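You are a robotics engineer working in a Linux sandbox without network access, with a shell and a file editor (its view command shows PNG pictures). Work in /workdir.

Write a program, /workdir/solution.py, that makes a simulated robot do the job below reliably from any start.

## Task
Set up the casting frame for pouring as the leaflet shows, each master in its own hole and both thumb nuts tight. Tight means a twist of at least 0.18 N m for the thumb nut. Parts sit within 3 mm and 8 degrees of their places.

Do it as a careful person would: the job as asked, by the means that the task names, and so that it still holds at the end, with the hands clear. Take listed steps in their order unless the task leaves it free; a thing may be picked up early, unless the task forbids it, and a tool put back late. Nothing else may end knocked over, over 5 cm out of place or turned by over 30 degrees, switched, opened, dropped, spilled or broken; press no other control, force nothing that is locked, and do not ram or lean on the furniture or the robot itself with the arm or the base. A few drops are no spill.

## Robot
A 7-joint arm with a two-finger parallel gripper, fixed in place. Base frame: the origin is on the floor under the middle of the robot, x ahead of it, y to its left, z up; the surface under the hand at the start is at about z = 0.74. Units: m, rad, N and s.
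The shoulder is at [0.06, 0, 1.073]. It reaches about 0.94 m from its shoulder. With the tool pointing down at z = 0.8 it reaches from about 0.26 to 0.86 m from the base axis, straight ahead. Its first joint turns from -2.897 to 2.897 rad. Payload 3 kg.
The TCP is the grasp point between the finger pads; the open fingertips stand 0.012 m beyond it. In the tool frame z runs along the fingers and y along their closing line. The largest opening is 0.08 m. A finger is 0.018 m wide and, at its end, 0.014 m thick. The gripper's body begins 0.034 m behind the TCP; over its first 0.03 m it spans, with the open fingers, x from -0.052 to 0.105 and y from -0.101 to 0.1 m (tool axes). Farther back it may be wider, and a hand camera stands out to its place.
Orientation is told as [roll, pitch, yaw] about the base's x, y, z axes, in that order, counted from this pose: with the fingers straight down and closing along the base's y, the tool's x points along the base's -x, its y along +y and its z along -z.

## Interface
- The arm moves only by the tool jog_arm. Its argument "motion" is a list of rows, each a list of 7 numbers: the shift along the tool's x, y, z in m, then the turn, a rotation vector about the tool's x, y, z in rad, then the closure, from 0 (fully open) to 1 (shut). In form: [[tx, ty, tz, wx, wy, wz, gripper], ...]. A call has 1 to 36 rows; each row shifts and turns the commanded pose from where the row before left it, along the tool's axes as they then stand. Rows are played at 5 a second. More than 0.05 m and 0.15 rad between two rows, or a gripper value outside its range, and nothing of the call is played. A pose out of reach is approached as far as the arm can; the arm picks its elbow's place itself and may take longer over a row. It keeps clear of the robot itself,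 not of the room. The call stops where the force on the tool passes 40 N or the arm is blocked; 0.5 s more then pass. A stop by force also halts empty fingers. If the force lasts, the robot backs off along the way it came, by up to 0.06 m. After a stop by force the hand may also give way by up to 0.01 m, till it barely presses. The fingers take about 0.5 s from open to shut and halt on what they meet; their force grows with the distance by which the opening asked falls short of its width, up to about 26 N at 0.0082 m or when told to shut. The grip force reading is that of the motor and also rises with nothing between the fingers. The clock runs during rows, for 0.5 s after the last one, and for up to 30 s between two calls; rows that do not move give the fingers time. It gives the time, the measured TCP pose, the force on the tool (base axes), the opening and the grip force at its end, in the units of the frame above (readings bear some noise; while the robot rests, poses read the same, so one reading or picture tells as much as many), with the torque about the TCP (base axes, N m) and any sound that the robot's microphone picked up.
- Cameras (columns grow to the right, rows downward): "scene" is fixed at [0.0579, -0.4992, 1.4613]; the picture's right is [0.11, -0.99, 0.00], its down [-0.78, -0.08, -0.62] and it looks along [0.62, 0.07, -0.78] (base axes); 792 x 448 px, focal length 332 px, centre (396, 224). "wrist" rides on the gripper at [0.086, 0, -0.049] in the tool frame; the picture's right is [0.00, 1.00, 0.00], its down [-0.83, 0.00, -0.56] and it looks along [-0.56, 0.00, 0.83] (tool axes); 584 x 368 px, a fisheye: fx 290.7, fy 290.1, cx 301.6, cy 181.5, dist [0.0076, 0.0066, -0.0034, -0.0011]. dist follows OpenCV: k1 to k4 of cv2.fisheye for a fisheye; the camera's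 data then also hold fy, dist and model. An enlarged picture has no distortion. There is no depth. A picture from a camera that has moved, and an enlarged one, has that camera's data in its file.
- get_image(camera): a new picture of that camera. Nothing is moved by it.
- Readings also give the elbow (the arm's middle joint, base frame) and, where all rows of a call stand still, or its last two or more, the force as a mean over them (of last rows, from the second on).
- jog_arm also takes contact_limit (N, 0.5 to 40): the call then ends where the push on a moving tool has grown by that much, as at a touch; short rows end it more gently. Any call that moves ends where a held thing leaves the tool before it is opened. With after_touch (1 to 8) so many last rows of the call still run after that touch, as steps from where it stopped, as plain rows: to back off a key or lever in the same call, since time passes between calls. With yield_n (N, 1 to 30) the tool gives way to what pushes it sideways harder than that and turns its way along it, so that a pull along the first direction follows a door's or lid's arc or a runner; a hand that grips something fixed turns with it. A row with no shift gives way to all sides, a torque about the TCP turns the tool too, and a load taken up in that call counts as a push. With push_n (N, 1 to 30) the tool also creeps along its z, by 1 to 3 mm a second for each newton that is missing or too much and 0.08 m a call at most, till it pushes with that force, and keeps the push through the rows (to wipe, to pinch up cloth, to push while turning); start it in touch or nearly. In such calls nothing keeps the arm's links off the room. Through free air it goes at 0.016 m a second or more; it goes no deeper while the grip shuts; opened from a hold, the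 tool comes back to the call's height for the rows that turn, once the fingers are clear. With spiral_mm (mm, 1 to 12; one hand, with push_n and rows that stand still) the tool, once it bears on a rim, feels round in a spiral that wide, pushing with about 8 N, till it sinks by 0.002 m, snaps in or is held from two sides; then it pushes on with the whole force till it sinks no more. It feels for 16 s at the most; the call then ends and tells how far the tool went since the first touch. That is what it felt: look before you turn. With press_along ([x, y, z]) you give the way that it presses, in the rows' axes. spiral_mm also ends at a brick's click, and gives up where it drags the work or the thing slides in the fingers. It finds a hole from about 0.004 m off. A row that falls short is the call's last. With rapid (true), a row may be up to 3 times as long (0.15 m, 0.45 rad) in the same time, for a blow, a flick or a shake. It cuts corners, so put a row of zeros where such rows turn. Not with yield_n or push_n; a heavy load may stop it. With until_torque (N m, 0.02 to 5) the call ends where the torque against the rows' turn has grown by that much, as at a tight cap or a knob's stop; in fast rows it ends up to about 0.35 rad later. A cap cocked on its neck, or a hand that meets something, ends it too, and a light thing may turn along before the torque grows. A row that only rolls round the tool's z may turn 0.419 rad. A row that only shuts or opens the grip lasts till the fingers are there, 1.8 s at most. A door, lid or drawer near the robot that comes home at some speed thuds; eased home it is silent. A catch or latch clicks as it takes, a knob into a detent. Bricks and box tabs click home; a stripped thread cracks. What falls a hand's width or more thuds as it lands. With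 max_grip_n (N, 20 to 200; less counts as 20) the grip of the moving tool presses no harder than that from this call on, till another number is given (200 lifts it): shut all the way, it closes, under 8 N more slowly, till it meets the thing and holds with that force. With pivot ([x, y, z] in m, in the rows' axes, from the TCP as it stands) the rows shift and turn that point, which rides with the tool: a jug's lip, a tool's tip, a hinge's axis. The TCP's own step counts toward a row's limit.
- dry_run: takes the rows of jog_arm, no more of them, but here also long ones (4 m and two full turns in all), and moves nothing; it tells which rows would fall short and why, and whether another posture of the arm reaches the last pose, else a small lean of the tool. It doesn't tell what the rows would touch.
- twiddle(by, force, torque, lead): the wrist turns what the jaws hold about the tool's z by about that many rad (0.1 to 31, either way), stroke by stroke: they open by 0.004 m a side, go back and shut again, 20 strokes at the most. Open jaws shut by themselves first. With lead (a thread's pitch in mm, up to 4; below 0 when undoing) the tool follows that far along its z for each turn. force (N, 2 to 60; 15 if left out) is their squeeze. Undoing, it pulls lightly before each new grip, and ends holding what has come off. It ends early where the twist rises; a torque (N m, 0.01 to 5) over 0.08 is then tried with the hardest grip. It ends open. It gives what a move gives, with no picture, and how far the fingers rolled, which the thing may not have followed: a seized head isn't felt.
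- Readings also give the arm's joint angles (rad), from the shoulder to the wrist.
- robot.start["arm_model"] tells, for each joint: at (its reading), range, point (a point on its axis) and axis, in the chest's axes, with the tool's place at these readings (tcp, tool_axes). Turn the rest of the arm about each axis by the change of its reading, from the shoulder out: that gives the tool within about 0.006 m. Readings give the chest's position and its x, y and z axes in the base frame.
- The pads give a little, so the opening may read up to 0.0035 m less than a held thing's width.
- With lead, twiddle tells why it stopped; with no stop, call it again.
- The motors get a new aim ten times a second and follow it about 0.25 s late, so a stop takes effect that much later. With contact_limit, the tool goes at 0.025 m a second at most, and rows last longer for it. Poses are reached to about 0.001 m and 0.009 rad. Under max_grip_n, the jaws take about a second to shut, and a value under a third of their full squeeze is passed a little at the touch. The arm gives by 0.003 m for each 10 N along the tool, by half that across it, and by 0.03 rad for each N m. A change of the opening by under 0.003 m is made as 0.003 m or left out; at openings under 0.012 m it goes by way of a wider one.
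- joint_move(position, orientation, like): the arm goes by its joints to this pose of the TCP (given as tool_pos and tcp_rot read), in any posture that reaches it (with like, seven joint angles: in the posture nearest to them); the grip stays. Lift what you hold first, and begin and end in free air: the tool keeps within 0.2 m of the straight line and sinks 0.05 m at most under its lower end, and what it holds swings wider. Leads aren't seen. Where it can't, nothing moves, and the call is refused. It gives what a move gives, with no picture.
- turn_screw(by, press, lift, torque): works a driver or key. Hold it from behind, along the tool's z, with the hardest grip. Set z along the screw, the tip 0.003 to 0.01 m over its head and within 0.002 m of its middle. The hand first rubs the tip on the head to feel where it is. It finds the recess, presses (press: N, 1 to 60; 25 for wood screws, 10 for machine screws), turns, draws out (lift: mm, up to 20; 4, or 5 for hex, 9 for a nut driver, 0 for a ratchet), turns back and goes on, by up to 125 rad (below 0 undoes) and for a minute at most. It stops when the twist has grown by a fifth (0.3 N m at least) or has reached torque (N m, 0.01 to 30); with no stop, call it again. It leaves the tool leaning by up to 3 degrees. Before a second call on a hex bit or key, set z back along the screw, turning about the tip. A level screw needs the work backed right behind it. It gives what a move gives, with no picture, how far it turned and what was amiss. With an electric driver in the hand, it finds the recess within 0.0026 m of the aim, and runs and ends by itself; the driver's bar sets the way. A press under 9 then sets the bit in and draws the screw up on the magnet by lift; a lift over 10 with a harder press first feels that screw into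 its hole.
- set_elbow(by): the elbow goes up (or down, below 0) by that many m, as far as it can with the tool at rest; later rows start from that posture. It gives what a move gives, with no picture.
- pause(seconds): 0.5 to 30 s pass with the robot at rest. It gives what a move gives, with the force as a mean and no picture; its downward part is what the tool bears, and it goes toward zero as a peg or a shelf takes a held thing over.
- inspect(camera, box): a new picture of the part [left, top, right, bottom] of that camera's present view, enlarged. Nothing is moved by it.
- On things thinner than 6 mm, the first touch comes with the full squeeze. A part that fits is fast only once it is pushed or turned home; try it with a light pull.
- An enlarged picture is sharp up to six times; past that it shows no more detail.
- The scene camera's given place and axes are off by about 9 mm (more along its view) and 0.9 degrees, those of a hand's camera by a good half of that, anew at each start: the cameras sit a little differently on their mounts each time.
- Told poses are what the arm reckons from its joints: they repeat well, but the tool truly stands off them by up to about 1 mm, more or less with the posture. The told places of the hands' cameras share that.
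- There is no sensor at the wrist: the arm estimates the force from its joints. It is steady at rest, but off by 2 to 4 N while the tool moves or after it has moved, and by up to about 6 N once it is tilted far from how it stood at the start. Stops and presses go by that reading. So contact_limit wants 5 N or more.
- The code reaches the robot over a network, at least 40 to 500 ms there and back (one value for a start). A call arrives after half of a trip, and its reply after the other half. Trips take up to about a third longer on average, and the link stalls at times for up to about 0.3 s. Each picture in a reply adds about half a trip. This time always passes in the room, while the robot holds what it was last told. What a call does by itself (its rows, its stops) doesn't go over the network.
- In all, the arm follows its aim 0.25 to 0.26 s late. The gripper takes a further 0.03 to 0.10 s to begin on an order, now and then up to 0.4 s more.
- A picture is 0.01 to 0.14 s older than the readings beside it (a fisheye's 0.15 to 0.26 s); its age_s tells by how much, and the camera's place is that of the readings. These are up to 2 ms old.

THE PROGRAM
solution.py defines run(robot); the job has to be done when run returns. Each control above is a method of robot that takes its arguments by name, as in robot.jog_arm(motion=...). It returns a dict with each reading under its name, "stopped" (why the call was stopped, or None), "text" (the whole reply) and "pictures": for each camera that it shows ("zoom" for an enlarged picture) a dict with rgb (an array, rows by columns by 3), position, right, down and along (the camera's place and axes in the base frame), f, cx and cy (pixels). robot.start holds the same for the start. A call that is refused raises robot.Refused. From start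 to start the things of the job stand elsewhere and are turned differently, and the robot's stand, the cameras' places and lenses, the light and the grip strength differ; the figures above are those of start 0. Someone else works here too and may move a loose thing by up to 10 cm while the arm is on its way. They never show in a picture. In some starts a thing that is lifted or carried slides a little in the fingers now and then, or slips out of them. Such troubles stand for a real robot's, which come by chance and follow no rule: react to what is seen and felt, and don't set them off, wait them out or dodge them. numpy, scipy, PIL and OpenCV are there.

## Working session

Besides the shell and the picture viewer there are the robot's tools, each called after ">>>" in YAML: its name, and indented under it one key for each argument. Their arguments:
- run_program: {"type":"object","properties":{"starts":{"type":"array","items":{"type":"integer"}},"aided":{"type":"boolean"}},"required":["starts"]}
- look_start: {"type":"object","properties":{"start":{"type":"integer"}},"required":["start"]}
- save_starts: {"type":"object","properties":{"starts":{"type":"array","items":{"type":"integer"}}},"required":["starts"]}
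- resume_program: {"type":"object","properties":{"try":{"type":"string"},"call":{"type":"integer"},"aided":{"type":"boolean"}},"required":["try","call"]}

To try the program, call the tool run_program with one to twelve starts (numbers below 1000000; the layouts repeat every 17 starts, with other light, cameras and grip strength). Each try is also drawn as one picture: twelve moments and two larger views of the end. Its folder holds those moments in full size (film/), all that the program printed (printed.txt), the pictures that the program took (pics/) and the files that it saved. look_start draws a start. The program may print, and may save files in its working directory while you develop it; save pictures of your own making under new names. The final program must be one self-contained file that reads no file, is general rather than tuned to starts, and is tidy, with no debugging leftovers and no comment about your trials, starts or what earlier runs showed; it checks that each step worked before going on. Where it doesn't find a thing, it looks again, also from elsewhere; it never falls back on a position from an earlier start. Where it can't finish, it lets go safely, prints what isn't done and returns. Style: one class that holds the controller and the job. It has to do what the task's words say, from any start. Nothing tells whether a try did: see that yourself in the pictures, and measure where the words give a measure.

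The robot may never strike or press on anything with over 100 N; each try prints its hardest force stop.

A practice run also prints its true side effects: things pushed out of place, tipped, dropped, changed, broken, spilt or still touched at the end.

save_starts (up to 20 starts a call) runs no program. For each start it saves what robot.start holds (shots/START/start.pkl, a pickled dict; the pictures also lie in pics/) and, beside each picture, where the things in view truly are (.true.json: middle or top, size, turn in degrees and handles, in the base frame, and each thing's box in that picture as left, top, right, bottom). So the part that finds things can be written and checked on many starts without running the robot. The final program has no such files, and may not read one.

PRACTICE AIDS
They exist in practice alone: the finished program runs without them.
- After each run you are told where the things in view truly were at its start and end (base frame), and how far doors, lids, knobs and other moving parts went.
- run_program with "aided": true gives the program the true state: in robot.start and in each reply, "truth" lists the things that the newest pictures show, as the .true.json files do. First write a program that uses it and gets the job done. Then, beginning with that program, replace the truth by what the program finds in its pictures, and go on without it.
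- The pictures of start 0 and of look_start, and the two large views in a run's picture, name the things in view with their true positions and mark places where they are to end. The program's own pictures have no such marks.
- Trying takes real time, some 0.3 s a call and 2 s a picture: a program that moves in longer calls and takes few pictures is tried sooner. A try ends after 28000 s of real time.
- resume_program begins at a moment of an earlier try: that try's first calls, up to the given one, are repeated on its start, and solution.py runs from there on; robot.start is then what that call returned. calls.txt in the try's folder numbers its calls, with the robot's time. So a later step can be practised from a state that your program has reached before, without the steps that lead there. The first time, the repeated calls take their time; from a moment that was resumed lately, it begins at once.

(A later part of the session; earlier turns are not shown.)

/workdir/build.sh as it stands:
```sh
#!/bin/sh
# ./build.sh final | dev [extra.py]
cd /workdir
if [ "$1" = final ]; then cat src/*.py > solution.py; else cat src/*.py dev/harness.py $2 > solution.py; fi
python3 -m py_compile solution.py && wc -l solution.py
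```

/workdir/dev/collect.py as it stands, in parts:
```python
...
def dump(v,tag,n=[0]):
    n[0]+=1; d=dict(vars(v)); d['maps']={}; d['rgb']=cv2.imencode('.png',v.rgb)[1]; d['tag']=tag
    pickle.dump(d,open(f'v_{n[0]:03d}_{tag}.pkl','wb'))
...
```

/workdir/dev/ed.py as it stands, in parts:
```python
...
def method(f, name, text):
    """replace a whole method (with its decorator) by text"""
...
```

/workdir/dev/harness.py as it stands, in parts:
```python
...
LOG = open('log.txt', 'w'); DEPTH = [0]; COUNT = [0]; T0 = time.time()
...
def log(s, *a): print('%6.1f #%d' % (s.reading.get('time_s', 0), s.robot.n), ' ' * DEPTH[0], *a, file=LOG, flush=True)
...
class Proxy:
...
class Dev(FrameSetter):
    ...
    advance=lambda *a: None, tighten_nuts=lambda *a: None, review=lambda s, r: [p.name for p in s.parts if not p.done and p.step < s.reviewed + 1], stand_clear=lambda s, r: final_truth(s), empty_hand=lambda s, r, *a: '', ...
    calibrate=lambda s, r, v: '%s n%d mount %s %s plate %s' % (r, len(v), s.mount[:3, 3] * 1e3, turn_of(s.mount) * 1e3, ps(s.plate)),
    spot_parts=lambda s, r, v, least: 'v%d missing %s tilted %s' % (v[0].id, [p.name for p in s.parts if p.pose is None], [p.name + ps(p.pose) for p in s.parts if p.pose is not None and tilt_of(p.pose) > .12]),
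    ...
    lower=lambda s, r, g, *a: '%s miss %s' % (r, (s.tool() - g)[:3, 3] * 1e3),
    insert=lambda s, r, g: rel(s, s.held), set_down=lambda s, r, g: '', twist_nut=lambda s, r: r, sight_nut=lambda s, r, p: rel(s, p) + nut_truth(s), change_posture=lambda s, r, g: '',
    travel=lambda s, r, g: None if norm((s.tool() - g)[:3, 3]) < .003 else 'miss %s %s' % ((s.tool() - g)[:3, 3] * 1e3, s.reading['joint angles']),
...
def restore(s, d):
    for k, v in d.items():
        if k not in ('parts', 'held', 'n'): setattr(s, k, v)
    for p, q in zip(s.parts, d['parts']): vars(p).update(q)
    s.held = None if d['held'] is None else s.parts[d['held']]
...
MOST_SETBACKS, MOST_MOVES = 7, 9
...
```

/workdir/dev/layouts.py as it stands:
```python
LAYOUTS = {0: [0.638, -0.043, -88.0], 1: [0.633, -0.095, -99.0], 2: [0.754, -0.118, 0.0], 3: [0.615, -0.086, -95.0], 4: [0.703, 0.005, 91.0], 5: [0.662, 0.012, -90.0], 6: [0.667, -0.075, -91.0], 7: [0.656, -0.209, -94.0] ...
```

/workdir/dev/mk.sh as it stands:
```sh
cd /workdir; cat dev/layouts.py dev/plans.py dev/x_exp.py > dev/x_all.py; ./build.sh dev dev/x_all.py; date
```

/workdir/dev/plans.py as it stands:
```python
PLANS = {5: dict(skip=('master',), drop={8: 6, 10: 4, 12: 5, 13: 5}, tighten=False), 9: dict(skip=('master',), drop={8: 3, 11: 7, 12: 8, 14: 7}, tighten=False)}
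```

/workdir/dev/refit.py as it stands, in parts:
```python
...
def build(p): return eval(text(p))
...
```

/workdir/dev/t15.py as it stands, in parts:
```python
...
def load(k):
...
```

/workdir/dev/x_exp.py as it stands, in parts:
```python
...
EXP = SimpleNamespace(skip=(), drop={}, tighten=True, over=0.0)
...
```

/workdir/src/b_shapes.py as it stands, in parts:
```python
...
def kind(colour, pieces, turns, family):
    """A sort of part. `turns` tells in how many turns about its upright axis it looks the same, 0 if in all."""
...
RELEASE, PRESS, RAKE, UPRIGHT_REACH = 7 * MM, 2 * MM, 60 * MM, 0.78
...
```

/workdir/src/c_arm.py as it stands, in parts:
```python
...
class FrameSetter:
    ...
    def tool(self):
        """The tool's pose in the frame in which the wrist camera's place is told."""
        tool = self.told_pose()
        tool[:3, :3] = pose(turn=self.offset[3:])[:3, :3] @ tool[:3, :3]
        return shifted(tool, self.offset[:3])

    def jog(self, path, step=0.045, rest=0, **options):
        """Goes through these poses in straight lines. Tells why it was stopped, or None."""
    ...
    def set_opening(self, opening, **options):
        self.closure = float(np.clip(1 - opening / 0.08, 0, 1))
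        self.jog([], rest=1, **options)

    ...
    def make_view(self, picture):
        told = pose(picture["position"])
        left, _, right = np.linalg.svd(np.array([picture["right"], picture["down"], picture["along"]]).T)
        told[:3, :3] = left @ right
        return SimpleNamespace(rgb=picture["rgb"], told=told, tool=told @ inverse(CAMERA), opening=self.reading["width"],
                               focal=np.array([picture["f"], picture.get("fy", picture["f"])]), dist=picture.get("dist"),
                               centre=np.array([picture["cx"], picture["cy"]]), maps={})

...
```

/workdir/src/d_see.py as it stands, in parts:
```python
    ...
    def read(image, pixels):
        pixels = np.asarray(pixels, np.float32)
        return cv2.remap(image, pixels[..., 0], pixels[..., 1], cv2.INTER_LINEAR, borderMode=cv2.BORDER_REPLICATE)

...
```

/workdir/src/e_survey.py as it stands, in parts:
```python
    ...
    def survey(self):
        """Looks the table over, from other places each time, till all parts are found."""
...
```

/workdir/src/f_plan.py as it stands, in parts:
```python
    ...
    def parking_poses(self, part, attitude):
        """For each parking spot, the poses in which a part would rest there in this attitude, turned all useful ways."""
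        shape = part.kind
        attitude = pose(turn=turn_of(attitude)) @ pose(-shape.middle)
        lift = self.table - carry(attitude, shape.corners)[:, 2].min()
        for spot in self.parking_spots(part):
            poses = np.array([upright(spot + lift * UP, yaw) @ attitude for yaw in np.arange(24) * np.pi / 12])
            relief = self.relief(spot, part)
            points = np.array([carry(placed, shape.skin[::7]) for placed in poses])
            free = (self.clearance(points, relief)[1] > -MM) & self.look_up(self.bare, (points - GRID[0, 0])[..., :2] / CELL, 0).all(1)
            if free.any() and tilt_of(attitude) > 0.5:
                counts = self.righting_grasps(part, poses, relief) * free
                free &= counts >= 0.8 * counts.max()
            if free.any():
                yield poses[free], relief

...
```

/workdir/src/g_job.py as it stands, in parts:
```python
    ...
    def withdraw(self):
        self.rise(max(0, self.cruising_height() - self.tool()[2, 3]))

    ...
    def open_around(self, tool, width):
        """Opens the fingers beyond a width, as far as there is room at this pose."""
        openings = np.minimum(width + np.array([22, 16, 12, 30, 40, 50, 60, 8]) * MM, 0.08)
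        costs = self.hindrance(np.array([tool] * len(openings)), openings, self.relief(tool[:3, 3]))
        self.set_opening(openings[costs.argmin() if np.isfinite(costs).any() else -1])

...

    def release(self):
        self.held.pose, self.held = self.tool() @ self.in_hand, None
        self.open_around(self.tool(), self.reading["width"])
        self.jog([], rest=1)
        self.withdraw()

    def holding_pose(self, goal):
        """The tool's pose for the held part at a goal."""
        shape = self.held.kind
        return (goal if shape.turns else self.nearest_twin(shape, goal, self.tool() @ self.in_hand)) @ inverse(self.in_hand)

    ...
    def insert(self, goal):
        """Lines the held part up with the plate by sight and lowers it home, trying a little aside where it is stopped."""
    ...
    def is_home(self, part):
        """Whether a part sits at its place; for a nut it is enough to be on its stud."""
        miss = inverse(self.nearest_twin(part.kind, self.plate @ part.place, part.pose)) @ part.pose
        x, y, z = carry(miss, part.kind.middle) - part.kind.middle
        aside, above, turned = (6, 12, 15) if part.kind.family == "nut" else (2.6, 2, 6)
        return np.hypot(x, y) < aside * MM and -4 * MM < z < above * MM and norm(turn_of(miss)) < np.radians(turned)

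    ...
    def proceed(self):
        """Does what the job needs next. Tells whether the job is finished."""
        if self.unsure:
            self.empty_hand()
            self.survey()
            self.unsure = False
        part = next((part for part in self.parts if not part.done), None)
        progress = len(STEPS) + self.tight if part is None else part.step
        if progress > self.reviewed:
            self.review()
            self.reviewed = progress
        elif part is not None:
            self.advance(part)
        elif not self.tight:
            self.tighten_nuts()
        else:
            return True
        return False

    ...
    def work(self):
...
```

```bash
cd /workdir; python3 - <<'E'
import sys; sys.path.insert(0,'/workdir/dev'); from ed import *
sub('f_plan.py','free &= counts >= 0.8 * counts.max()','free &= counts >= (0.8 if shape.small else 0.4) * counts.max()')
E
cd dev; python3 t51.py; cat > x_resume.py <<'E'

RESUME = '/workdir/runs/021_start5/state_0156_plan_placing.pkl'
def main(s):
    s.robot.start = pickle.load(open(RESUME.rsplit('/', 1)[0] + '/start.pkl', 'rb')); s.lens = s.make_view(s.robot.start['pictures']['wrist'])
    d = pickle.load(open(RESUME, 'rb')); restore(s, d); s.robot.n = d['n']
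    for p in s.parts: p.moves = 0
    vars(EXP).update(skip=('master', 'short wall', 'bar', 'nut'), drop={}, tighten=False)
    s.work()
E
grep -n "robot.start\|pictures" ../src/c_arm.py
```

```text
drag None 1s
drag None 1s
drag ('[748.7 239.7 765.3 y28.3 t0.0]', [[10.0, -10.0]], array([ 0.02, -0.01,  0.  ])) 1s
park [-15.   0.  36.] [368.0 442.0 835.2 y90.0 t90.0] [357.6 478.0 850.2 y90.0 t90.0] 3s
place (array([-9.,  0., 68.]), '[368.0 510.0 844.2 y90.0 t55.0]', '[-9.0 0.0 68.0 y0.0 t35.0]')
16:        self.reading = robot.start
30:        self.lens = self.make_view(robot.start["pictures"]["wrist"])
68:        model = self.robot.start["arm_model"]
69:        axes, origin = np.tile(np.eye(3), (len(angles), 1, 1)), np.tile(self.robot.start["chest position"], (len(angles), 1))
83:        limits = np.array(self.robot.start["arm_model"]["range"]) + [0.15, -0.15]
112:            view = self.make_view(self.robot.get_image(camera="wrist")["pictures"]["wrist"])
119:            view = self.make_view(self.robot.inspect(camera="wrist", box=box)["pictures"]["zoom"])
```

```bash
cd /workdir/dev; cat > x_resume.py <<'E'

def run(robot):
    folder = RESUME.rsplit('/', 1)[0]
    proxy = Proxy(robot); proxy.start = pickle.load(open(folder + '/start.pkl', 'rb')); pickle.dump(proxy.start, open('start.pkl', 'wb'))
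    s = Dev(proxy); d = pickle.load(open(RESUME, 'rb')); restore(s, d); proxy.n = d['n']; s.reading = robot.start
    for p in s.parts: p.moves = 0
    vars(EXP).update(RESUME_PLAN)
    try: s.work()
    except Exception: traceback.print_exc(file=LOG); LOG.flush(); raise
    log(s, 'END real %.0f' % (time.time() - T0))
E
cat > rs.sh <<'E'
# rs.sh run state plan
cd /workdir; (cat dev/layouts.py dev/plans.py dev/x_exp.py; echo "RESUME = '$(ls /workdir/runs/$1/state_$2*.pkl | head -1)'; RESUME_PLAN = $3; MOST_SETBACKS = ${4:-4}"; cat dev/x_resume.py) > dev/x_all.py; ./build.sh dev dev/x_all.py; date
E
sed -i "s/    calibrate=lambda/    drag=lambda s, r, t, route: '%s by %s force %s' % (ps(t @ FINGERS_DOWN), route[-1] * 1e3, s.reading['force']), calibrate=lambda/" harness.py
sh rs.sh 021_start5 0156_plan "dict(skip=('master','short wall','bar','nut'), drop={}, tighten=False)"
```

```text
1999 solution.py
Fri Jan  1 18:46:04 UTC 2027
```

>>> resume_program:
  try: "021_start5"
  call: 156
  aided: true

```text
start 5: the program crashed; ended at 770 s after 204 calls; force stops 0; side effects: none; picture: runs/022_start5/film.png
truly, at the start (base frame, m): casting plate middle [0.662, 0.012, 0.794], turned -90.0 degrees; locating cone middle [0.808, -0.177, 0.754], turned -7.0 degrees; owl master middle [0.711, -0.381, 0.77], turned -104.0 degrees; cat master middle [0.82, 0.038, 0.768], turned 178.0 degrees; rabbit master middle [0.754, -0.172, 0.767], turned 79.0 degrees; penguin master middle [0.521, -0.36, 0.767], turned -77.0 degrees; mushroom master middle [0.522, 0.008, 0.765], turned -35.0 degrees; pawn master middle [0.516, -0.064, 0.769], turned -99.0 degrees; locating cone middle [0.698, -0.251, 0.754], turned -103.0 degrees; long wall middle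 [0.659, 0.33, 0.782], turned -103.0 degrees; short wall middle [0.566, 0.351, 0.782], turned -103.0 degrees; long wall middle [0.706, 0.319, 0.782], turned -103.0 degrees; short wall middle [0.612, 0.34, 0.782], turned -103.0 degrees; clamp bar middle [0.434, -0.218, 0.746], turned 52.0 degrees; thumb nut middle [0.776, 0.149, 0.747], turned 65.0 degrees; thumb nut middle [0.552, 0.109, 0.747], turned -62.0 degrees
truly, at the end (base frame, m): casting plate middle [0.662, 0.012, 0.794], turned -90.0 degrees; locating cone middle [0.808, -0.177, 0.754], turned -7.0 degrees; owl master middle [0.711, -0.381, 0.77], turned -104.0 degrees; cat master middle [0.82, 0.038, 0.768], turned 178.0 degrees; rabbit master middle [0.754, -0.172, 0.767], turned 79.0 degrees; penguin master middle [0.521, -0.36, 0.767], turned -77.0 degrees; mushroom master middle [0.522, 0.008, 0.765], turned -35.0 degrees; pawn master middle [0.516, -0.064, 0.769], turned -99.0 degrees; locating cone middle [0.698, -0.251, 0.754], turned -103.0 degrees; long wall middle [0.659, 0.33, 0.782], turned -103.0 degrees; short wall middle [0.566, 0.351, 0.782], turned -103.0 degrees; long wall middle [0.444, 0.478, 0.776], turned -105.0 degrees; short wall middle [0.612, 0.34, 0.782], turned -103.0 degrees; clamp bar middle [0.434, -0.218, 0.746], turned 52.0 degrees; thumb nut middle [0.412, 0.337, 0.747], turned 148.0 degrees; thumb nut middle [0.552, 0.109, 0.747], turned -62.0 degrees
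Trying again: the long wall does not go home.
Traceback (most recent call last):
  File "solution.py", line 1997, in run
    try: s.work()
         ~~~~~~^^
  File "solution.py", line 1842, in work
    while not self.proceed():
              ~~~~~~~~~~~~^^
  File "solution.py", line 1952, in proceed_some
    self.empty_hand(); self.survey(); self.unsure = False
    ~~~~~~~~~~~~~~~^^
  File "solution.py", line 1891, in wrapped
    try: r = base(s, *a, **k)
             ~~~~^^^^^^^^^^^^
  File "solution.py", line 1715, in empty_hand
    self.set_down(pairing[1], checked=False)
    ~~~~~~~~~~~~~^^^^^^^^^^^^^^^^^^^^^^^^^^^
  File "solution.py", line 1895, in wrapped
    t = show(s, r, *a, **k)
TypeError: <lambda>() got an unexpected keyword argument 'checked'
```

```bash
cd /workdir; cut -c1-220 runs/022_start5/log.txt | grep -v " lower False\| fit v\|fit_plate\|empty_hand"
```

```text
 383.8 #156  ===== long wall move 0 8 real 252
 395.4 #162  fit_anew v1 [714.3 250.0 743.3 y73.3 t89.9] 0.89
 395.4 #162  plan_parking long wall None
 413.4 #169       ! jog_arm stopped in row 11: the force on the tool changed by as much  force: [-0.1, -0.3, -0.1] wrist_torque: [0.02, 0.03, -0.06] width: 0.0294
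 418.6 #171  drag [748.8 239.6 765.3 y28.3 t0.0] by [ 20. -10.   0.] force [-0.7, -0.5, 0.3]
 453.8 #193  spot_parts v4 missing [] tilted ['long wall[734.6 240.2 743.2 y73.7 t90.0]', 'thumb nut[412.4 332.5 746.8 y-154.8 t23.1]']
 453.8 #193  ===== long wall move 1 8 real 337
 491.1 #199  fit_anew v14 [735.0 240.9 743.4 y73.7 t89.8] 0.87
 491.1 #199  plan_parking long wall at [-15.   10.4  36. ] pitch 90 w 72.0 goal [368.0 438.0 835.2 y90.0 t90.0]
 512.5 #209  pick width 71.0 force [0.9, 0.4, -2.0] [-14.9  36.   10.1] [90.  -0.2  0.2]
 522.1 #212  measure_held [-14.6  36.   10.3] [90.   0.4 -0.3] TRUE d[0.1 0.2 2. ] tilt 90 vs 90
 531.7 #217       ! jog_arm stopped in row 8: the force on the tool changed by as much a force: [0.4, -2.1, 1.5] wrist_torque: [-0.06, 0.25, 0.25] width: 0.071
 537.9 #220  set_down 
 537.9 #220  ===== long wall move 2 8 real 406
 552.3 #226  fit_anew v19 [370.9 438.3 835.3 y8.1 t90.0] 0.90
 552.3 #226  plan_placing at [-9.  0. 68.] pitch 35 w 6.0 goal [706.4 11.8 749.0 y90.2 t0.0]
 577.0 #236  pick width 6.1 force [0.6, -0.9, -2.4] [31.9 -0.  60.7] [-0.  35.3  0. ]
 583.7 #238  measure_held [31.6 -0.1 60.9] [-0.  35.   0.1] TRUE d[ 0.6 -0.4  0.4] tilt 0 vs 0
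 592.2 #244  measure_held [31.8 -0.1 60.7] [ 0.  35.3  0.1] TRUE d[0.8 0.4 0.5] tilt 0 vs 0
 600.3 #248       ! jog_arm stopped in row 13: the force on the tool changed by as much  force: [1.0, 1.2, -0.5] wrist_torque: [-0.2, 0.05, 0.13] width: 0.0061
 600.3 #248  insert [-1.0 -0.2 0.5 y0.1 t0.3]
 605.2 #251  ===== long wall move 3 8 real 481
 616.7 #257  fit_anew v27 [706.7 11.1 749.3 y90.4 t5.9] 0.91
 616.7 #257  is_home False [-1.2 0.6 0.3 y0.2 t5.9]
 616.7 #257  plan_placing at [ 9.  0. 68.] pitch 0 w 6.0 goal [707.2 12.2 749.0 y90.2 t0.0]
 637.5 #267  pick width 5.1 force [-0.1, 2.4, -2.1] [ 8.9 -0.  68.4] [-0. -0.  0.]
 639.9 #269  measure_held [ 8.7  0.  68.4] [ 0.  -0.2  0.1] TRUE d[ 0.7 -1.1  9.2] tilt 1 vs 0
 648.5 #275  measure_held [ 8.7  0.1 68.4] [ 0.1 -0.1  0. ] TRUE d[0.3 0.4 9.8] tilt 1 vs 0
 655.1 #279       ! jog_arm stopped in row 7: the force on the tool changed by as much a force: [-0.3, 1.8, 5.9] wrist_torque: [-0.11, 0.06, 0.04] width: 0.0051
 656.2 #280  rise 8.0
 659.5 #283  measure_held [ 8.7  0.1 68.5] [ 0.1 -0.1  0. ] TRUE d[ 0.2 -0.3  9. ] tilt 0 vs 0
 665.8 #287       ! jog_arm stopped in row 7: the force on the tool changed by as much a force: [-0.3, 1.6, 0.1] wrist_torque: [-0.25, -0.12, 0.0] width: 0.0051
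 666.9 #288  rise 8.0
 669.9 #291  measure_held [ 8.8  0.1 68.5] [ 0.  -0.1 -0. ] TRUE d[ 0.1 -0.1  8.9] tilt 0 vs 0
 676.8 #295       ! jog_arm stopped in row 8: the force on the tool changed by as much a force: [-0.1, -0.7, 0.1] wrist_torque: [-0.17, -0.1, 0.09] width: 0.0051
 677.9 #296  rise 8.0
 681.0 #299  measure_held [ 8.8  0.1 68.4] [ 0.  -0.1  0. ] TRUE d[ 0.2 -0.1  8.8] tilt 0 vs 0
 687.3 #303       ! jog_arm stopped in row 7: the force on the tool changed by as much a force: [0.7, 1.3, 1.4] wrist_torque: [-0.09, 0.18, 0.08] width: 0.0051
 688.4 #304  rise 8.0
 691.4 #307  measure_held [ 8.7  0.1 68.5] [ 0.  -0.2 -0. ] TRUE d[ 1.  -0.3  9. ] tilt 0 vs 0
 697.8 #311       ! jog_arm stopped in row 6: the force on the tool changed by as much a force: [0.6, 0.7, 0.8] wrist_torque: [-0.08, -0.03, -0.05] width: 0.0051
 698.9 #312  rise 8.1
 701.9 #315  measure_held [ 8.7  0.1 68.5] [ 0.  -0.1 -0. ] TRUE d[ 0.2 -0.2  9.2] tilt 0 vs 0
 708.5 #319       ! jog_arm stopped in row 6: the force on the tool changed by as much a force: [2.0, 0.1, 0.2] wrist_torque: [0.0, 0.11, -0.05] width: 0.0054
 709.6 #320  rise 8.2
 712.6 #323  measure_held [ 8.7  0.1 68.5] [ 0.  -0.2  0. ] TRUE d[0.3 0.4 8.7] tilt 1 vs 0
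 718.8 #327       ! jog_arm stopped in row 6: the force on the tool changed by as much a force: [0.9, 0.5, 2.0] wrist_torque: [-0.19, -0.06, 0.02] width: 0.0051
 719.9 #328  rise 8.0
 722.9 #331  measure_held [ 8.7  0.1 68.5] [ 0.  -0.1 -0. ] TRUE d[0.2 0.7 9.3] tilt 1 vs 0
 729.6 #335       ! jog_arm stopped in row 8: the force on the tool changed by as much a force: [-1.1, -0.3, 0.4] wrist_torque: [0.15, -0.13, 0.08] width: 0.0051
 730.7 #336  rise 8.0
 733.7 #339  measure_held [ 8.8  0.1 68.4] [ 0.  -0.1  0. ] TRUE d[0.7 0.1 9. ] tilt 0 vs 0
 740.4 #343       ! jog_arm stopped in row 7: the force on the tool changed by as much a force: [-0.5, 0.7, 0.6] wrist_torque: [-0.17, -0.19, 0.07] width: 0.0051
 741.5 #344  rise 8.0
 744.6 #347  measure_held [ 8.7  0.1 68.5] [ 0.1 -0.2  0. ] TRUE d[0.3 0.2 8.9] tilt 1 vs 0
 751.2 #351       ! jog_arm stopped in row 7: the force on the tool changed by as much a force: [-1.6, -1.3, -0.3] wrist_torque: [-0.13, -0.18, 0.06] width: 0.0054
 752.3 #352  rise 8.0
 752.3 #352  SETBACK in insert the long wall does not go home
 755.0 #353  plan_parking long wall at [ 8.9 -0.1 70.4] pitch 0 w 7.1 goal [444.0 478.0 740.2 y75.0 t0.0]
 765.4 #357       ! jog_arm stopped in row 5: the force on the tool changed by as much a force: [0.1, 1.5, -1.4] wrist_torque: [-0.32, -0.17, 0.12] width: 0.0051
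 765.4 #357  lower True miss [1.1 0.3 9.4]
Traceback (most recent call last):
  File "solution.py", line 1997, in run
    try: s.work()
         ~~~~~~^^
  File "solution.py", line 1842, in work
    while not self.proceed():
              ~~~~~~~~~~~~^^
  File "solution.py", line 1952, in proceed_some
  File "solution.py", line 1891, in wrapped
    try: r = base(s, *a, **k)
             ~~~~^^^^^^^^^^^^
  File "solution.py", line 1895, in wrapped
    t = show(s, r, *a, **k)
TypeError: <lambda>() got an unexpected keyword argument 'checked'
```

```bash
cd /workdir; sed -i "s/set_down=lambda s, r, g: ''/set_down=lambda s, r, g, **k: ''/" dev/harness.py; for r in 018_start5 020_start203 021_start5; do echo "## $r"; cut -c1-170 runs/$r/log.txt | grep -v " lower False\| fit v\|fit_plate\|empty_hand" | grep -A7 "is_home False \[.* t\(5\|6\)\.[0-9]\]" | head -40; done; grep -h "measure_held.*TRUE" runs/0{16,17,18,19,21,22}*/log.txt | awk '{print}' | sed 's/.*measure_held//' | awk -F'TRUE d' '{print $2}' | tr -d '[]' | awk '{ if ($3>2.5 || $1>2.5 || $1<-2.5) n++; t++ } END {print n,t}'
```

```text
## 018_start5
 270.0 #121  is_home False [0.4 0.2 0.9 y0.0 t5.0]
 270.0 #121  plan_placing at [-9.  0. 68.] pitch 0 w 6.0 goal [707.0 12.8 749.1 y-89.6 t0.0]
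 290.6 #131  pick width 5.8 force [1.0, 0.8, -2.6] [ 8.9  0.  67.5] [ -0.  -0. 180.]
 293.1 #133  measure_held [ 9.   0.1 67.5] [  0.    0.  179.9] TRUE d[ 0.6 -0.2  0.6] tilt 0 vs 0
 301.8 #139  measure_held [ 8.9  0.2 67.5] [  -0.    0. -180.] TRUE d[ 1.2 -0.4  1.2] tilt 0 vs 0
 309.2 #143  insert [0.6 0.1 0.7 y0.0 t0.3]
 314.6 #146  ===== long wall move 3 8 real 228
 325.5 #152  fit_anew v51 [706.7 11.7 750.1 y-89.6 t5.5] 0.89
 325.5 #152  is_home False [1.1 -0.1 1.1 y0.0 t5.5]
 325.5 #152  plan_placing at [ 0.  0. 72.] pitch 0 w 6.0 goal [706.7 12.8 749.1 y-89.6 t0.0]
 345.8 #162  pick width 5.4 force [-0.6, 1.3, -3.0] [-0.7  0.  71.6] [   0.2    0.  -180. ]
 348.3 #164  measure_held [-1.   0.2 71.7] [   0.5    0.1 -180. ] TRUE d[0.5 0.3 1.2] tilt 0 vs 0
 356.6 #170  measure_held [-0.8  0.2 71.7] [   0.4    0.1 -180. ] TRUE d[ 0.4 -0.4  1.4] tilt 0 vs 0
 364.0 #174  insert [-0.6 0.3 1.4 y0.1 t0.4]
 369.2 #177  ===== long wall move 4 8 real 263
 380.2 #183  fit_anew v59 [706.8 12.5 749.4 y-89.5 t0.0] 0.92
## 020_start203
 861.8 #442  is_home False [0.5 0.2 1.5 y0.2 t5.5]
 861.8 #442  plan_placing at [-9.  0. 72.] pitch 0 w 6.0 goal [491.4 575.7 747.8 y-38.4 t0.0]
 882.3 #452  pick width 5.5 force [-2.1, 0.0, -1.4] [ 9.5  0.  71.9] [  0.5  -0.  180. ]
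 884.7 #454  measure_held [ 9.3  0.1 72. ] [  0.5  -0.  179.8]
 892.7 #460  measure_held [ 9.3  0.1 71.9] [  0.5  -0.  179.8]
 900.2 #464       ! jog_arm stopped in row 14: the force on the tool changed by as much  force: [-1.1, -1.0, 1.8] wrist_torque: [0.18, -0.17, 0.17] width: 0.0055
 900.2 #464  insert [-0.2 0.6 1.2 y-0.3 t0.1]
 904.6 #467  ===== long wall move 2 8 real 703
## 021_start5
1962.0 #794  is_home False [-2.3 -0.1 -0.1 y-0.3 t5.8]
1962.0 #794  plan_placing at [-36.   0.  68.] pitch 0 w 6.0 goal [661.9 -67.5 749.0 y0.7 t0.0]
1982.2 #804  pick width 5.4 force [-0.4, -0.3, -1.3] [-35.6  -0.   68.1] [-0.  -0.1  0. ]
1984.5 #806  measure_held [-35.6   0.2  68.2] [ 0.  -0.1  0.1] TRUE d[ 0.1 -0.4 -0.8] tilt 0 vs 0
1990.9 #811  measure_held [-35.7   0.1  68.2] [ 0.  -0.1 -0.1] TRUE d[-0.1  0.5 -0.4] tilt 0 vs 0
2010.3 #816       ! jog_arm stopped in row 30: the force on the tool changed by as much  force: [0.0, 1.4, 0.7] wrist_torque: [-0.23, 0.13, 0.0] width: 0.0054
2010.3 #816  insert [0.4 -0.1 -0.3 y-0.3 t0.3]
2015.2 #819  ===== short wall move 3 10 real 1628
46 348
```

```bash
cd /workdir; python3 - <<'E'
import sys; sys.path.insert(0,'/workdir/dev'); from ed import *
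method('g_job.py','release','''
    def release(self):
        """Opens a little, so that the part comes to rest between the fingers, and only then wider."""
        self.held.pose, self.held = self.tool() @ self.in_hand, None
        width = self.reading["width"]
        self.set_opening(width + RELEASE)
        self.jog([], rest=2)
        self.open_around(self.tool(), width)
        self.withdraw()
''')
sub('g_job.py','''(6, 12, 15) if part.kind.family == "nut" else (2.6, 2, 6)''','''{"nut": (6, 12, 15), "master": (2.6, 2, 6)}.get(part.kind.family, (2.6, 2, 4))''')
sub('g_job.py','''            self.unsure = False
        part = next''','''            self.unsure, self.reviewed = False, -1 if any(part.done for part in self.parts) else 1
        part = next''')
sub('g_job.py','self.reviewed = progress','self.reviewed = max(progress, 1)')
t=open('/workdir/dev/x_exp.py').read()
t=t.replace("self.survey(); self.unsure = False","self.survey(); self.unsure, self.reviewed = False, -1 if any(part.done for part in self.parts) else 1").replace("self.reviewed = progress","self.reviewed = max(progress, 1)")
open('/workdir/dev/x_exp.py','w').write(t)
E
cat > dev/plans.py <<'E'
PLANS = {3: dict(skip=('master',), drop={8: 8, 10: 9, 12: 9}, tighten=False), 12: dict(skip=('master',), drop={9: 5, 11: 6, 12: 6}, tighten=False)}
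E
sh dev/mk.sh
```

```text
1991 solution.py
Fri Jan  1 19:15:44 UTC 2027
```

>>> run_program:
  starts: [3,12]
  aided: true

```text
start 3: the program ran to its end; ended at 3122 s after 1558 calls; force stops 0; side effects: mould long was dropped, not set down; mould bar was dropped, not set down; mould nut was dropped, not set down; picture: runs/023_start3/film.png
truly, at the start (base frame, m): casting plate middle [0.615, -0.086, 0.794], turned -95.0 degrees; locating cone middle [0.525, -0.406, 0.754], turned 168.0 degrees; owl master middle [0.368, -0.259, 0.77], turned -138.0 degrees; cat master middle [0.795, -0.327, 0.768], turned 70.0 degrees; rabbit master middle [0.785, -0.168, 0.767], turned 171.0 degrees; penguin master middle [0.494, -0.25, 0.767], turned 12.0 degrees; mushroom master middle [0.799, -0.394, 0.765], turned -170.0 degrees; pawn master middle [0.46, -0.326, 0.769], turned -146.0 degrees; locating cone middle [0.679, -0.301, 0.754], turned 116.0 degrees; long wall middle [0.659, 0.18, 0.782], turned -82.0 degrees; short wall middle [0.564, 0.167, 0.782], turned -82.0 degrees; long wall middle [0.707, 0.186, 0.782], turned -82.0 degrees; short wall middle [0.611, 0.174, 0.782], turned -82.0 degrees; clamp bar middle [0.721, -0.35, 0.746], turned -107.0 degrees; thumb nut middle [0.475, 0.122, 0.747], turned 61.0 degrees; thumb nut middle [0.764, -0.038, 0.747], turned -89.0 degrees
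truly, at the end (base frame, m): casting plate middle [0.615, -0.086, 0.794], turned -95.0 degrees; long wall middle [0.57, -0.081, 0.785], turned -95.0 degrees; short wall middle [0.621, -0.007, 0.785], turned 175.0 degrees; thumb nut middle [0.508, 0.424, 0.755], turned -45.0 degrees; wall holder middle [0.634, 0.18, 0.75], turned -81.0 degrees
Trying again: the long wall slipped out of the fingers.
Trying again: the thumb nut slipped out of the fingers.
Trying again: the long wall slipped out of the fingers.
Trying again: the long wall was not found.
Trying again: the long wall was not found.
Trying again: the long wall was not found.
Trying again: the long wall was not found.
Trying again: the long wall is not where it was.
Trying again: the short wall slipped out of the fingers.
Trying again: the clamp bar slipped out of the fingers.
Trying again: the thumb nut slipped out of the fingers.
Trying again: the thumb nut slipped out of the fingers.
Trying again: the thumb nut slipped out of the fingers.
The casting frame is set up.

start 12: the program ran to its end; ended at 2920 s after 1226 calls; force stops 0; side effects: none; picture: runs/023_start12/film.png
truly, at the start (base frame, m): casting plate middle [0.646, -0.008, 0.794], turned -82.0 degrees; locating cone middle [0.531, -0.169, 0.754], turned 23.0 degrees; owl master middle [0.443, -0.327, 0.77], turned 7.0 degrees; cat master middle [0.822, -0.237, 0.768], turned -14.0 degrees; rabbit master middle [0.753, -0.292, 0.767], turned -142.0 degrees; penguin master middle [0.499, -0.079, 0.767], turned 81.0 degrees; mushroom master middle [0.468, -0.25, 0.765], turned -37.0 degrees; pawn master middle [0.451, -0.377, 0.769], turned 140.0 degrees; locating cone middle [0.826, -0.073, 0.754],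 turned -94.0 degrees; long wall middle [0.623, 0.287, 0.782], turned -58.0 degrees; short wall middle [0.542, 0.236, 0.782], turned -58.0 degrees; long wall middle [0.663, 0.313, 0.782], turned -58.0 degrees; short wall middle [0.582, 0.262, 0.782], turned -58.0 degrees; clamp bar middle [0.847, -0.33, 0.746], turned -6.0 degrees; thumb nut middle [0.817, 0.06, 0.747], turned 153.0 degrees; thumb nut middle [0.711, -0.207, 0.747], turned 69.0 degrees
truly, at the end (base frame, m): casting plate middle [0.646, -0.008, 0.794], turned -82.0 degrees; locating cone middle [0.531, -0.169, 0.754], turned 23.0 degrees; owl master middle [0.443, -0.327, 0.77], turned 7.0 degrees; cat master middle [0.822, -0.237, 0.768], turned -14.0 degrees; rabbit master middle [0.753, -0.292, 0.767], turned -142.0 degrees; penguin master middle [0.499, -0.079, 0.767], turned 81.0 degrees; mushroom master middle [0.468, -0.25, 0.765], turned -37.0 degrees; pawn master middle [0.451, -0.377, 0.769], turned 140.0 degrees; locating cone middle [0.826, -0.073, 0.754], turned -94.0 degrees; long wall middle [0.623, 0.287, 0.782], turned -58.0 degrees; short wall middle [0.542, 0.236, 0.782], turned -58.0 degrees; long wall middle [0.663, 0.313, 0.782], turned -58.0 degrees; short wall middle [0.582, 0.262, 0.782], turned -58.0 degrees; clamp bar middle [0.847, -0.33, 0.746], turned -6.0 degrees; thumb nut middle [0.817, 0.06, 0.747], turned 153.0 degrees; thumb nut middle [0.711, -0.207, 0.747], turned 69.0 degrees
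Trying again: the long wall has been moved.
Trying again: the long wall has been moved.
Trying again: the long wall has been moved.
Trying again: the long wall has been moved.
Trying again: the long wall has been moved.
Trying again: the long wall has been moved.
Trying again: the long wall has been moved.
Trying again: the long wall has been moved.
Trying again: the long wall has been moved.
Trying again: the long wall has been moved.
Trying again: the long wall has been moved.
Trying again: the long wall is not where it was.
Trying again: the long wall has been moved.
Trying again: the long wall is not where it was.
Trying again: the long wall has been moved.
Trying again: the long wall has been moved.
Trying again: the long wall has been moved.
Stopped, since the time for this trial is up. Not done: placing the cone, placing the mushroom, placing the penguin, placing the pawn, placing the cone, placing the rabbit, placing the owl, placing the cat, placing the long wall, placing the long wall, placing the short wall, placing the short wall, placing the clamp bar, placing the thumb nut, placing the thumb nut, tightening the nuts.
```

```bash
cd /workdir; cut -c1-200 runs/023_start12/log.txt | grep -v " lower False\|fit_plate\|empty_hand" | head -60
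```

```text
   0.0 #0  EXP 12 namespace(skip=('master',), drop={9: 5, 11: 6, 12: 6}, tighten=False, over=0.0)
  36.4 #22  calibrate True n8 mount [ 6.8  1.6 -3.9] [-5.2  0.1 -4.9] plate [643.3 -7.0 735.6 y-82.0 t0.0]
  58.9 #42  spot_parts v11 missing [] tilted ['cone[534.6 -172.0 737.3 y-136.5 t32.3]']
  58.9 #42  ===== long wall move 0 8 real 60
  91.8 #48  fit_anew v21 [623.9 288.2 733.5 y122.3 t1.4] 0.56
  91.8 #48  plan_placing at [ 0.  0. 68.] pitch 0 w 6.0 goal [689.4 -0.9 744.4 y98.1 t0.0]
 100.2 #51  fit v24 0.08 moved [-0.1 0.5 -0.0 y0.0 t0.0]
 100.2 #51  SETBACK in pick the long wall has been moved
 127.8 #73  spot_parts v25 missing ['long wall'] tilted ['cone[534.1 -171.6 736.5 y-128.6 t28.9]']
 172.3 #93  spot_parts v25 missing [] tilted ['cone[534.4 -171.1 737.3 y-130.0 t30.3]', 'long wall[639.0 301.6 736.9 y-57.6 t17.0]']
 172.3 #93  ===== long wall move 1 8 real 175
 207.9 #99  fit_anew v45 [662.4 316.9 739.0 y122.4 t0.2] 0.57
 207.9 #99  plan_placing at [ 0.  0. 68.] pitch 0 w 6.0 goal [689.8 -0.0 744.4 y98.4 t0.0]
 216.0 #102  fit v48 0.12 moved [-0.2 0.4 0.0 y1.2 t0.0]
 216.0 #102  SETBACK in pick the long wall has been moved
 243.9 #124  spot_parts v49 missing ['long wall'] tilted ['cone[534.9 -171.8 736.0 y-134.3 t31.0]', 'cone[829.0 -72.6 729.9 y-11.5 t8.4]', 'long wall[639.0 301.6 736.9 y-57.6 t17.0]', 'thumb nut[818.1
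 290.5 #144  spot_parts v49 missing ['long wall'] tilted ['cone[534.5 -170.5 736.3 y-135.1 t28.4]', 'cone[826.8 -72.9 733.3 y-5.2 t9.9]', 'long wall[639.0 301.6 736.9 y-57.6 t17.0]']
 340.8 #164  spot_parts v49 missing [] tilted ['cone[531.0 -166.5 729.2 y-13.4 t7.6]', 'cone[826.8 -73.2 733.4 y-5.8 t10.3]', 'long wall[639.0 301.6 736.9 y-57.6 t17.0]', 'thumb nut[710.9 -206.1 749.5
 340.8 #164  ===== long wall move 2 8 real 357
 383.3 #170  fit_anew v79 [628.4 292.3 734.1 y122.4 t4.0] 0.56
 383.3 #170  plan_placing at [ 0.  0. 68.] pitch 0 w 6.0 goal [690.1 -0.8 744.4 y98.6 t0.0]
 388.5 #173  fit v82 0.02 moved [-0.0 -0.2 -0.0 y0.1 t0.0]
 388.5 #173  SETBACK in pick the long wall has been moved
 416.7 #195  spot_parts v83 missing ['long wall'] tilted ['cone[534.8 -172.1 736.0 y-137.0 t32.7]']
 468.8 #215  spot_parts v83 missing ['long wall'] tilted ['cone[533.6 -170.9 737.2 y-134.2 t28.7]']
 516.9 #235  spot_parts v83 missing [] tilted []
 516.9 #235  ===== long wall move 3 8 real 528
 555.2 #241  fit_anew v113 [665.1 317.6 739.1 y-57.8 t1.9] 0.57
 555.2 #241  plan_placing at [ 0.  0. 68.] pitch 0 w 6.0 goal [690.2 -1.3 744.4 y-82.2 t0.0]
 560.3 #244  fit v116 0.15 moved [0.2 0.6 -0.0 y0.1 t0.0]
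 560.3 #244  SETBACK in pick the long wall has been moved
 569.4 #247  travel miss [ 1.8 -0.8 -2.4] [-1.171, 0.126, 0.445, 2.18, -0.052, 1.065, 0.038]
 588.7 #266  spot_parts v117 missing ['long wall'] tilted ['cone[828.2 -72.6 729.5 y-10.6 t7.7]', 'cone[534.5 -172.8 736.6 y-141.0 t32.5]']
 632.6 #286  spot_parts v117 missing ['long wall'] tilted ['cone[827.9 -72.5 731.1 y-20.1 t7.0]', 'cone[534.4 -166.1 736.0 y-70.0 t23.4]']
 682.4 #306  spot_parts v117 missing [] tilted ['cone[534.2 -166.1 731.9 y-56.6 t20.1]', 'short wall[582.9 263.1 807.6 y122.1 t180.0]']
 682.4 #306  ===== long wall move 4 8 real 690
 721.1 #312  fit_anew v147 [626.5 291.9 740.0 y122.4 t3.7] 0.52
 721.1 #312  plan_placing at [ 0.  0. 68.] pitch 0 w 6.0 goal [690.4 -1.6 744.4 y97.9 t0.0]
 726.1 #315  fit v150 0.06 moved [0.2 -0.5 -0.0 y-0.3 t0.0]
 726.1 #315  SETBACK in pick the long wall has been moved
 754.3 #337  spot_parts v151 missing ['long wall'] tilted ['cone[532.8 -171.6 736.3 y-155.9 t25.8]', 'thumb nut[818.1 62.5 745.2 y19.3 t173.0]']
 802.1 #357  spot_parts v151 missing ['long wall'] tilted ['cone[533.9 -171.6 737.5 y-134.9 t30.5]']
 850.9 #377  spot_parts v151 missing [] tilted ['cone[535.1 -167.5 733.4 y-87.8 t22.7]', 'thumb nut[816.6 62.1 748.2 y13.4 t175.1]']
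 850.9 #377  ===== long wall move 5 8 real 863
 890.4 #383  fit_anew v181 [666.0 318.3 739.6 y122.3 t3.3] 0.57
 890.4 #383  plan_placing at [ 0.  0. 68.] pitch 0 w 6.0 goal [690.8 -0.5 744.4 y98.0 t0.0]
 895.5 #386  fit v184 0.12 moved [-0.2 -0.9 -0.0 y0.0 t0.0]
 895.5 #386  SETBACK in pick the long wall has been moved
 904.6 #389  travel miss [ 2.2 -0.3  2.2] [-1.326, 0.127, 0.609, 2.18, -0.084, 1.075, 0.063]
 923.9 #408  spot_parts v185 missing ['long wall'] tilted ['cone[530.7 -172.6 736.3 y176.8 t25.9]']
 968.6 #428  spot_parts v185 missing ['long wall'] tilted ['cone[534.8 -171.4 736.6 y-141.7 t31.2]']
1018.0 #448  spot_parts v185 missing [] tilted ['cone[833.1 -75.5 736.0 y-120.3 t35.1]', 'cone[534.7 -166.0 730.7 y-53.2 t20.4]']
1018.0 #448  ===== long wall move 6 8 real 1022
1060.5 #454  fit_anew v215 [625.1 289.1 739.7 y122.3 t1.3] 0.58
1060.5 #454  plan_placing at [ 0.  0. 68.] pitch 0 w 6.0 goal [690.7 -1.0 744.4 y97.9 t0.0]
1065.7 #457  fit v218 0.08 moved [0.3 -0.5 -0.0 y-0.2 t0.0]
1065.7 #457  SETBACK in pick the long wall has been moved
1093.5 #479  spot_parts v219 missing ['long wall'] tilted ['cone[534.3 -172.5 736.8 y-138.3 t31.8]']
1136.5 #499  spot_parts v219 missing ['long wall'] tilted ['cone[833.0 -71.9 735.8 y-85.3 t31.6]', 'cone[534.5 -165.7 734.9 y-67.7 t22.8]']
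1184.3 #519  spot_parts v219 missing [] tilted ['cone[534.6 -165.5 732.5 y-48.0 t22.7]', 'cone[835.0 -74.2 738.5 y-100.6 t46.9]']
```

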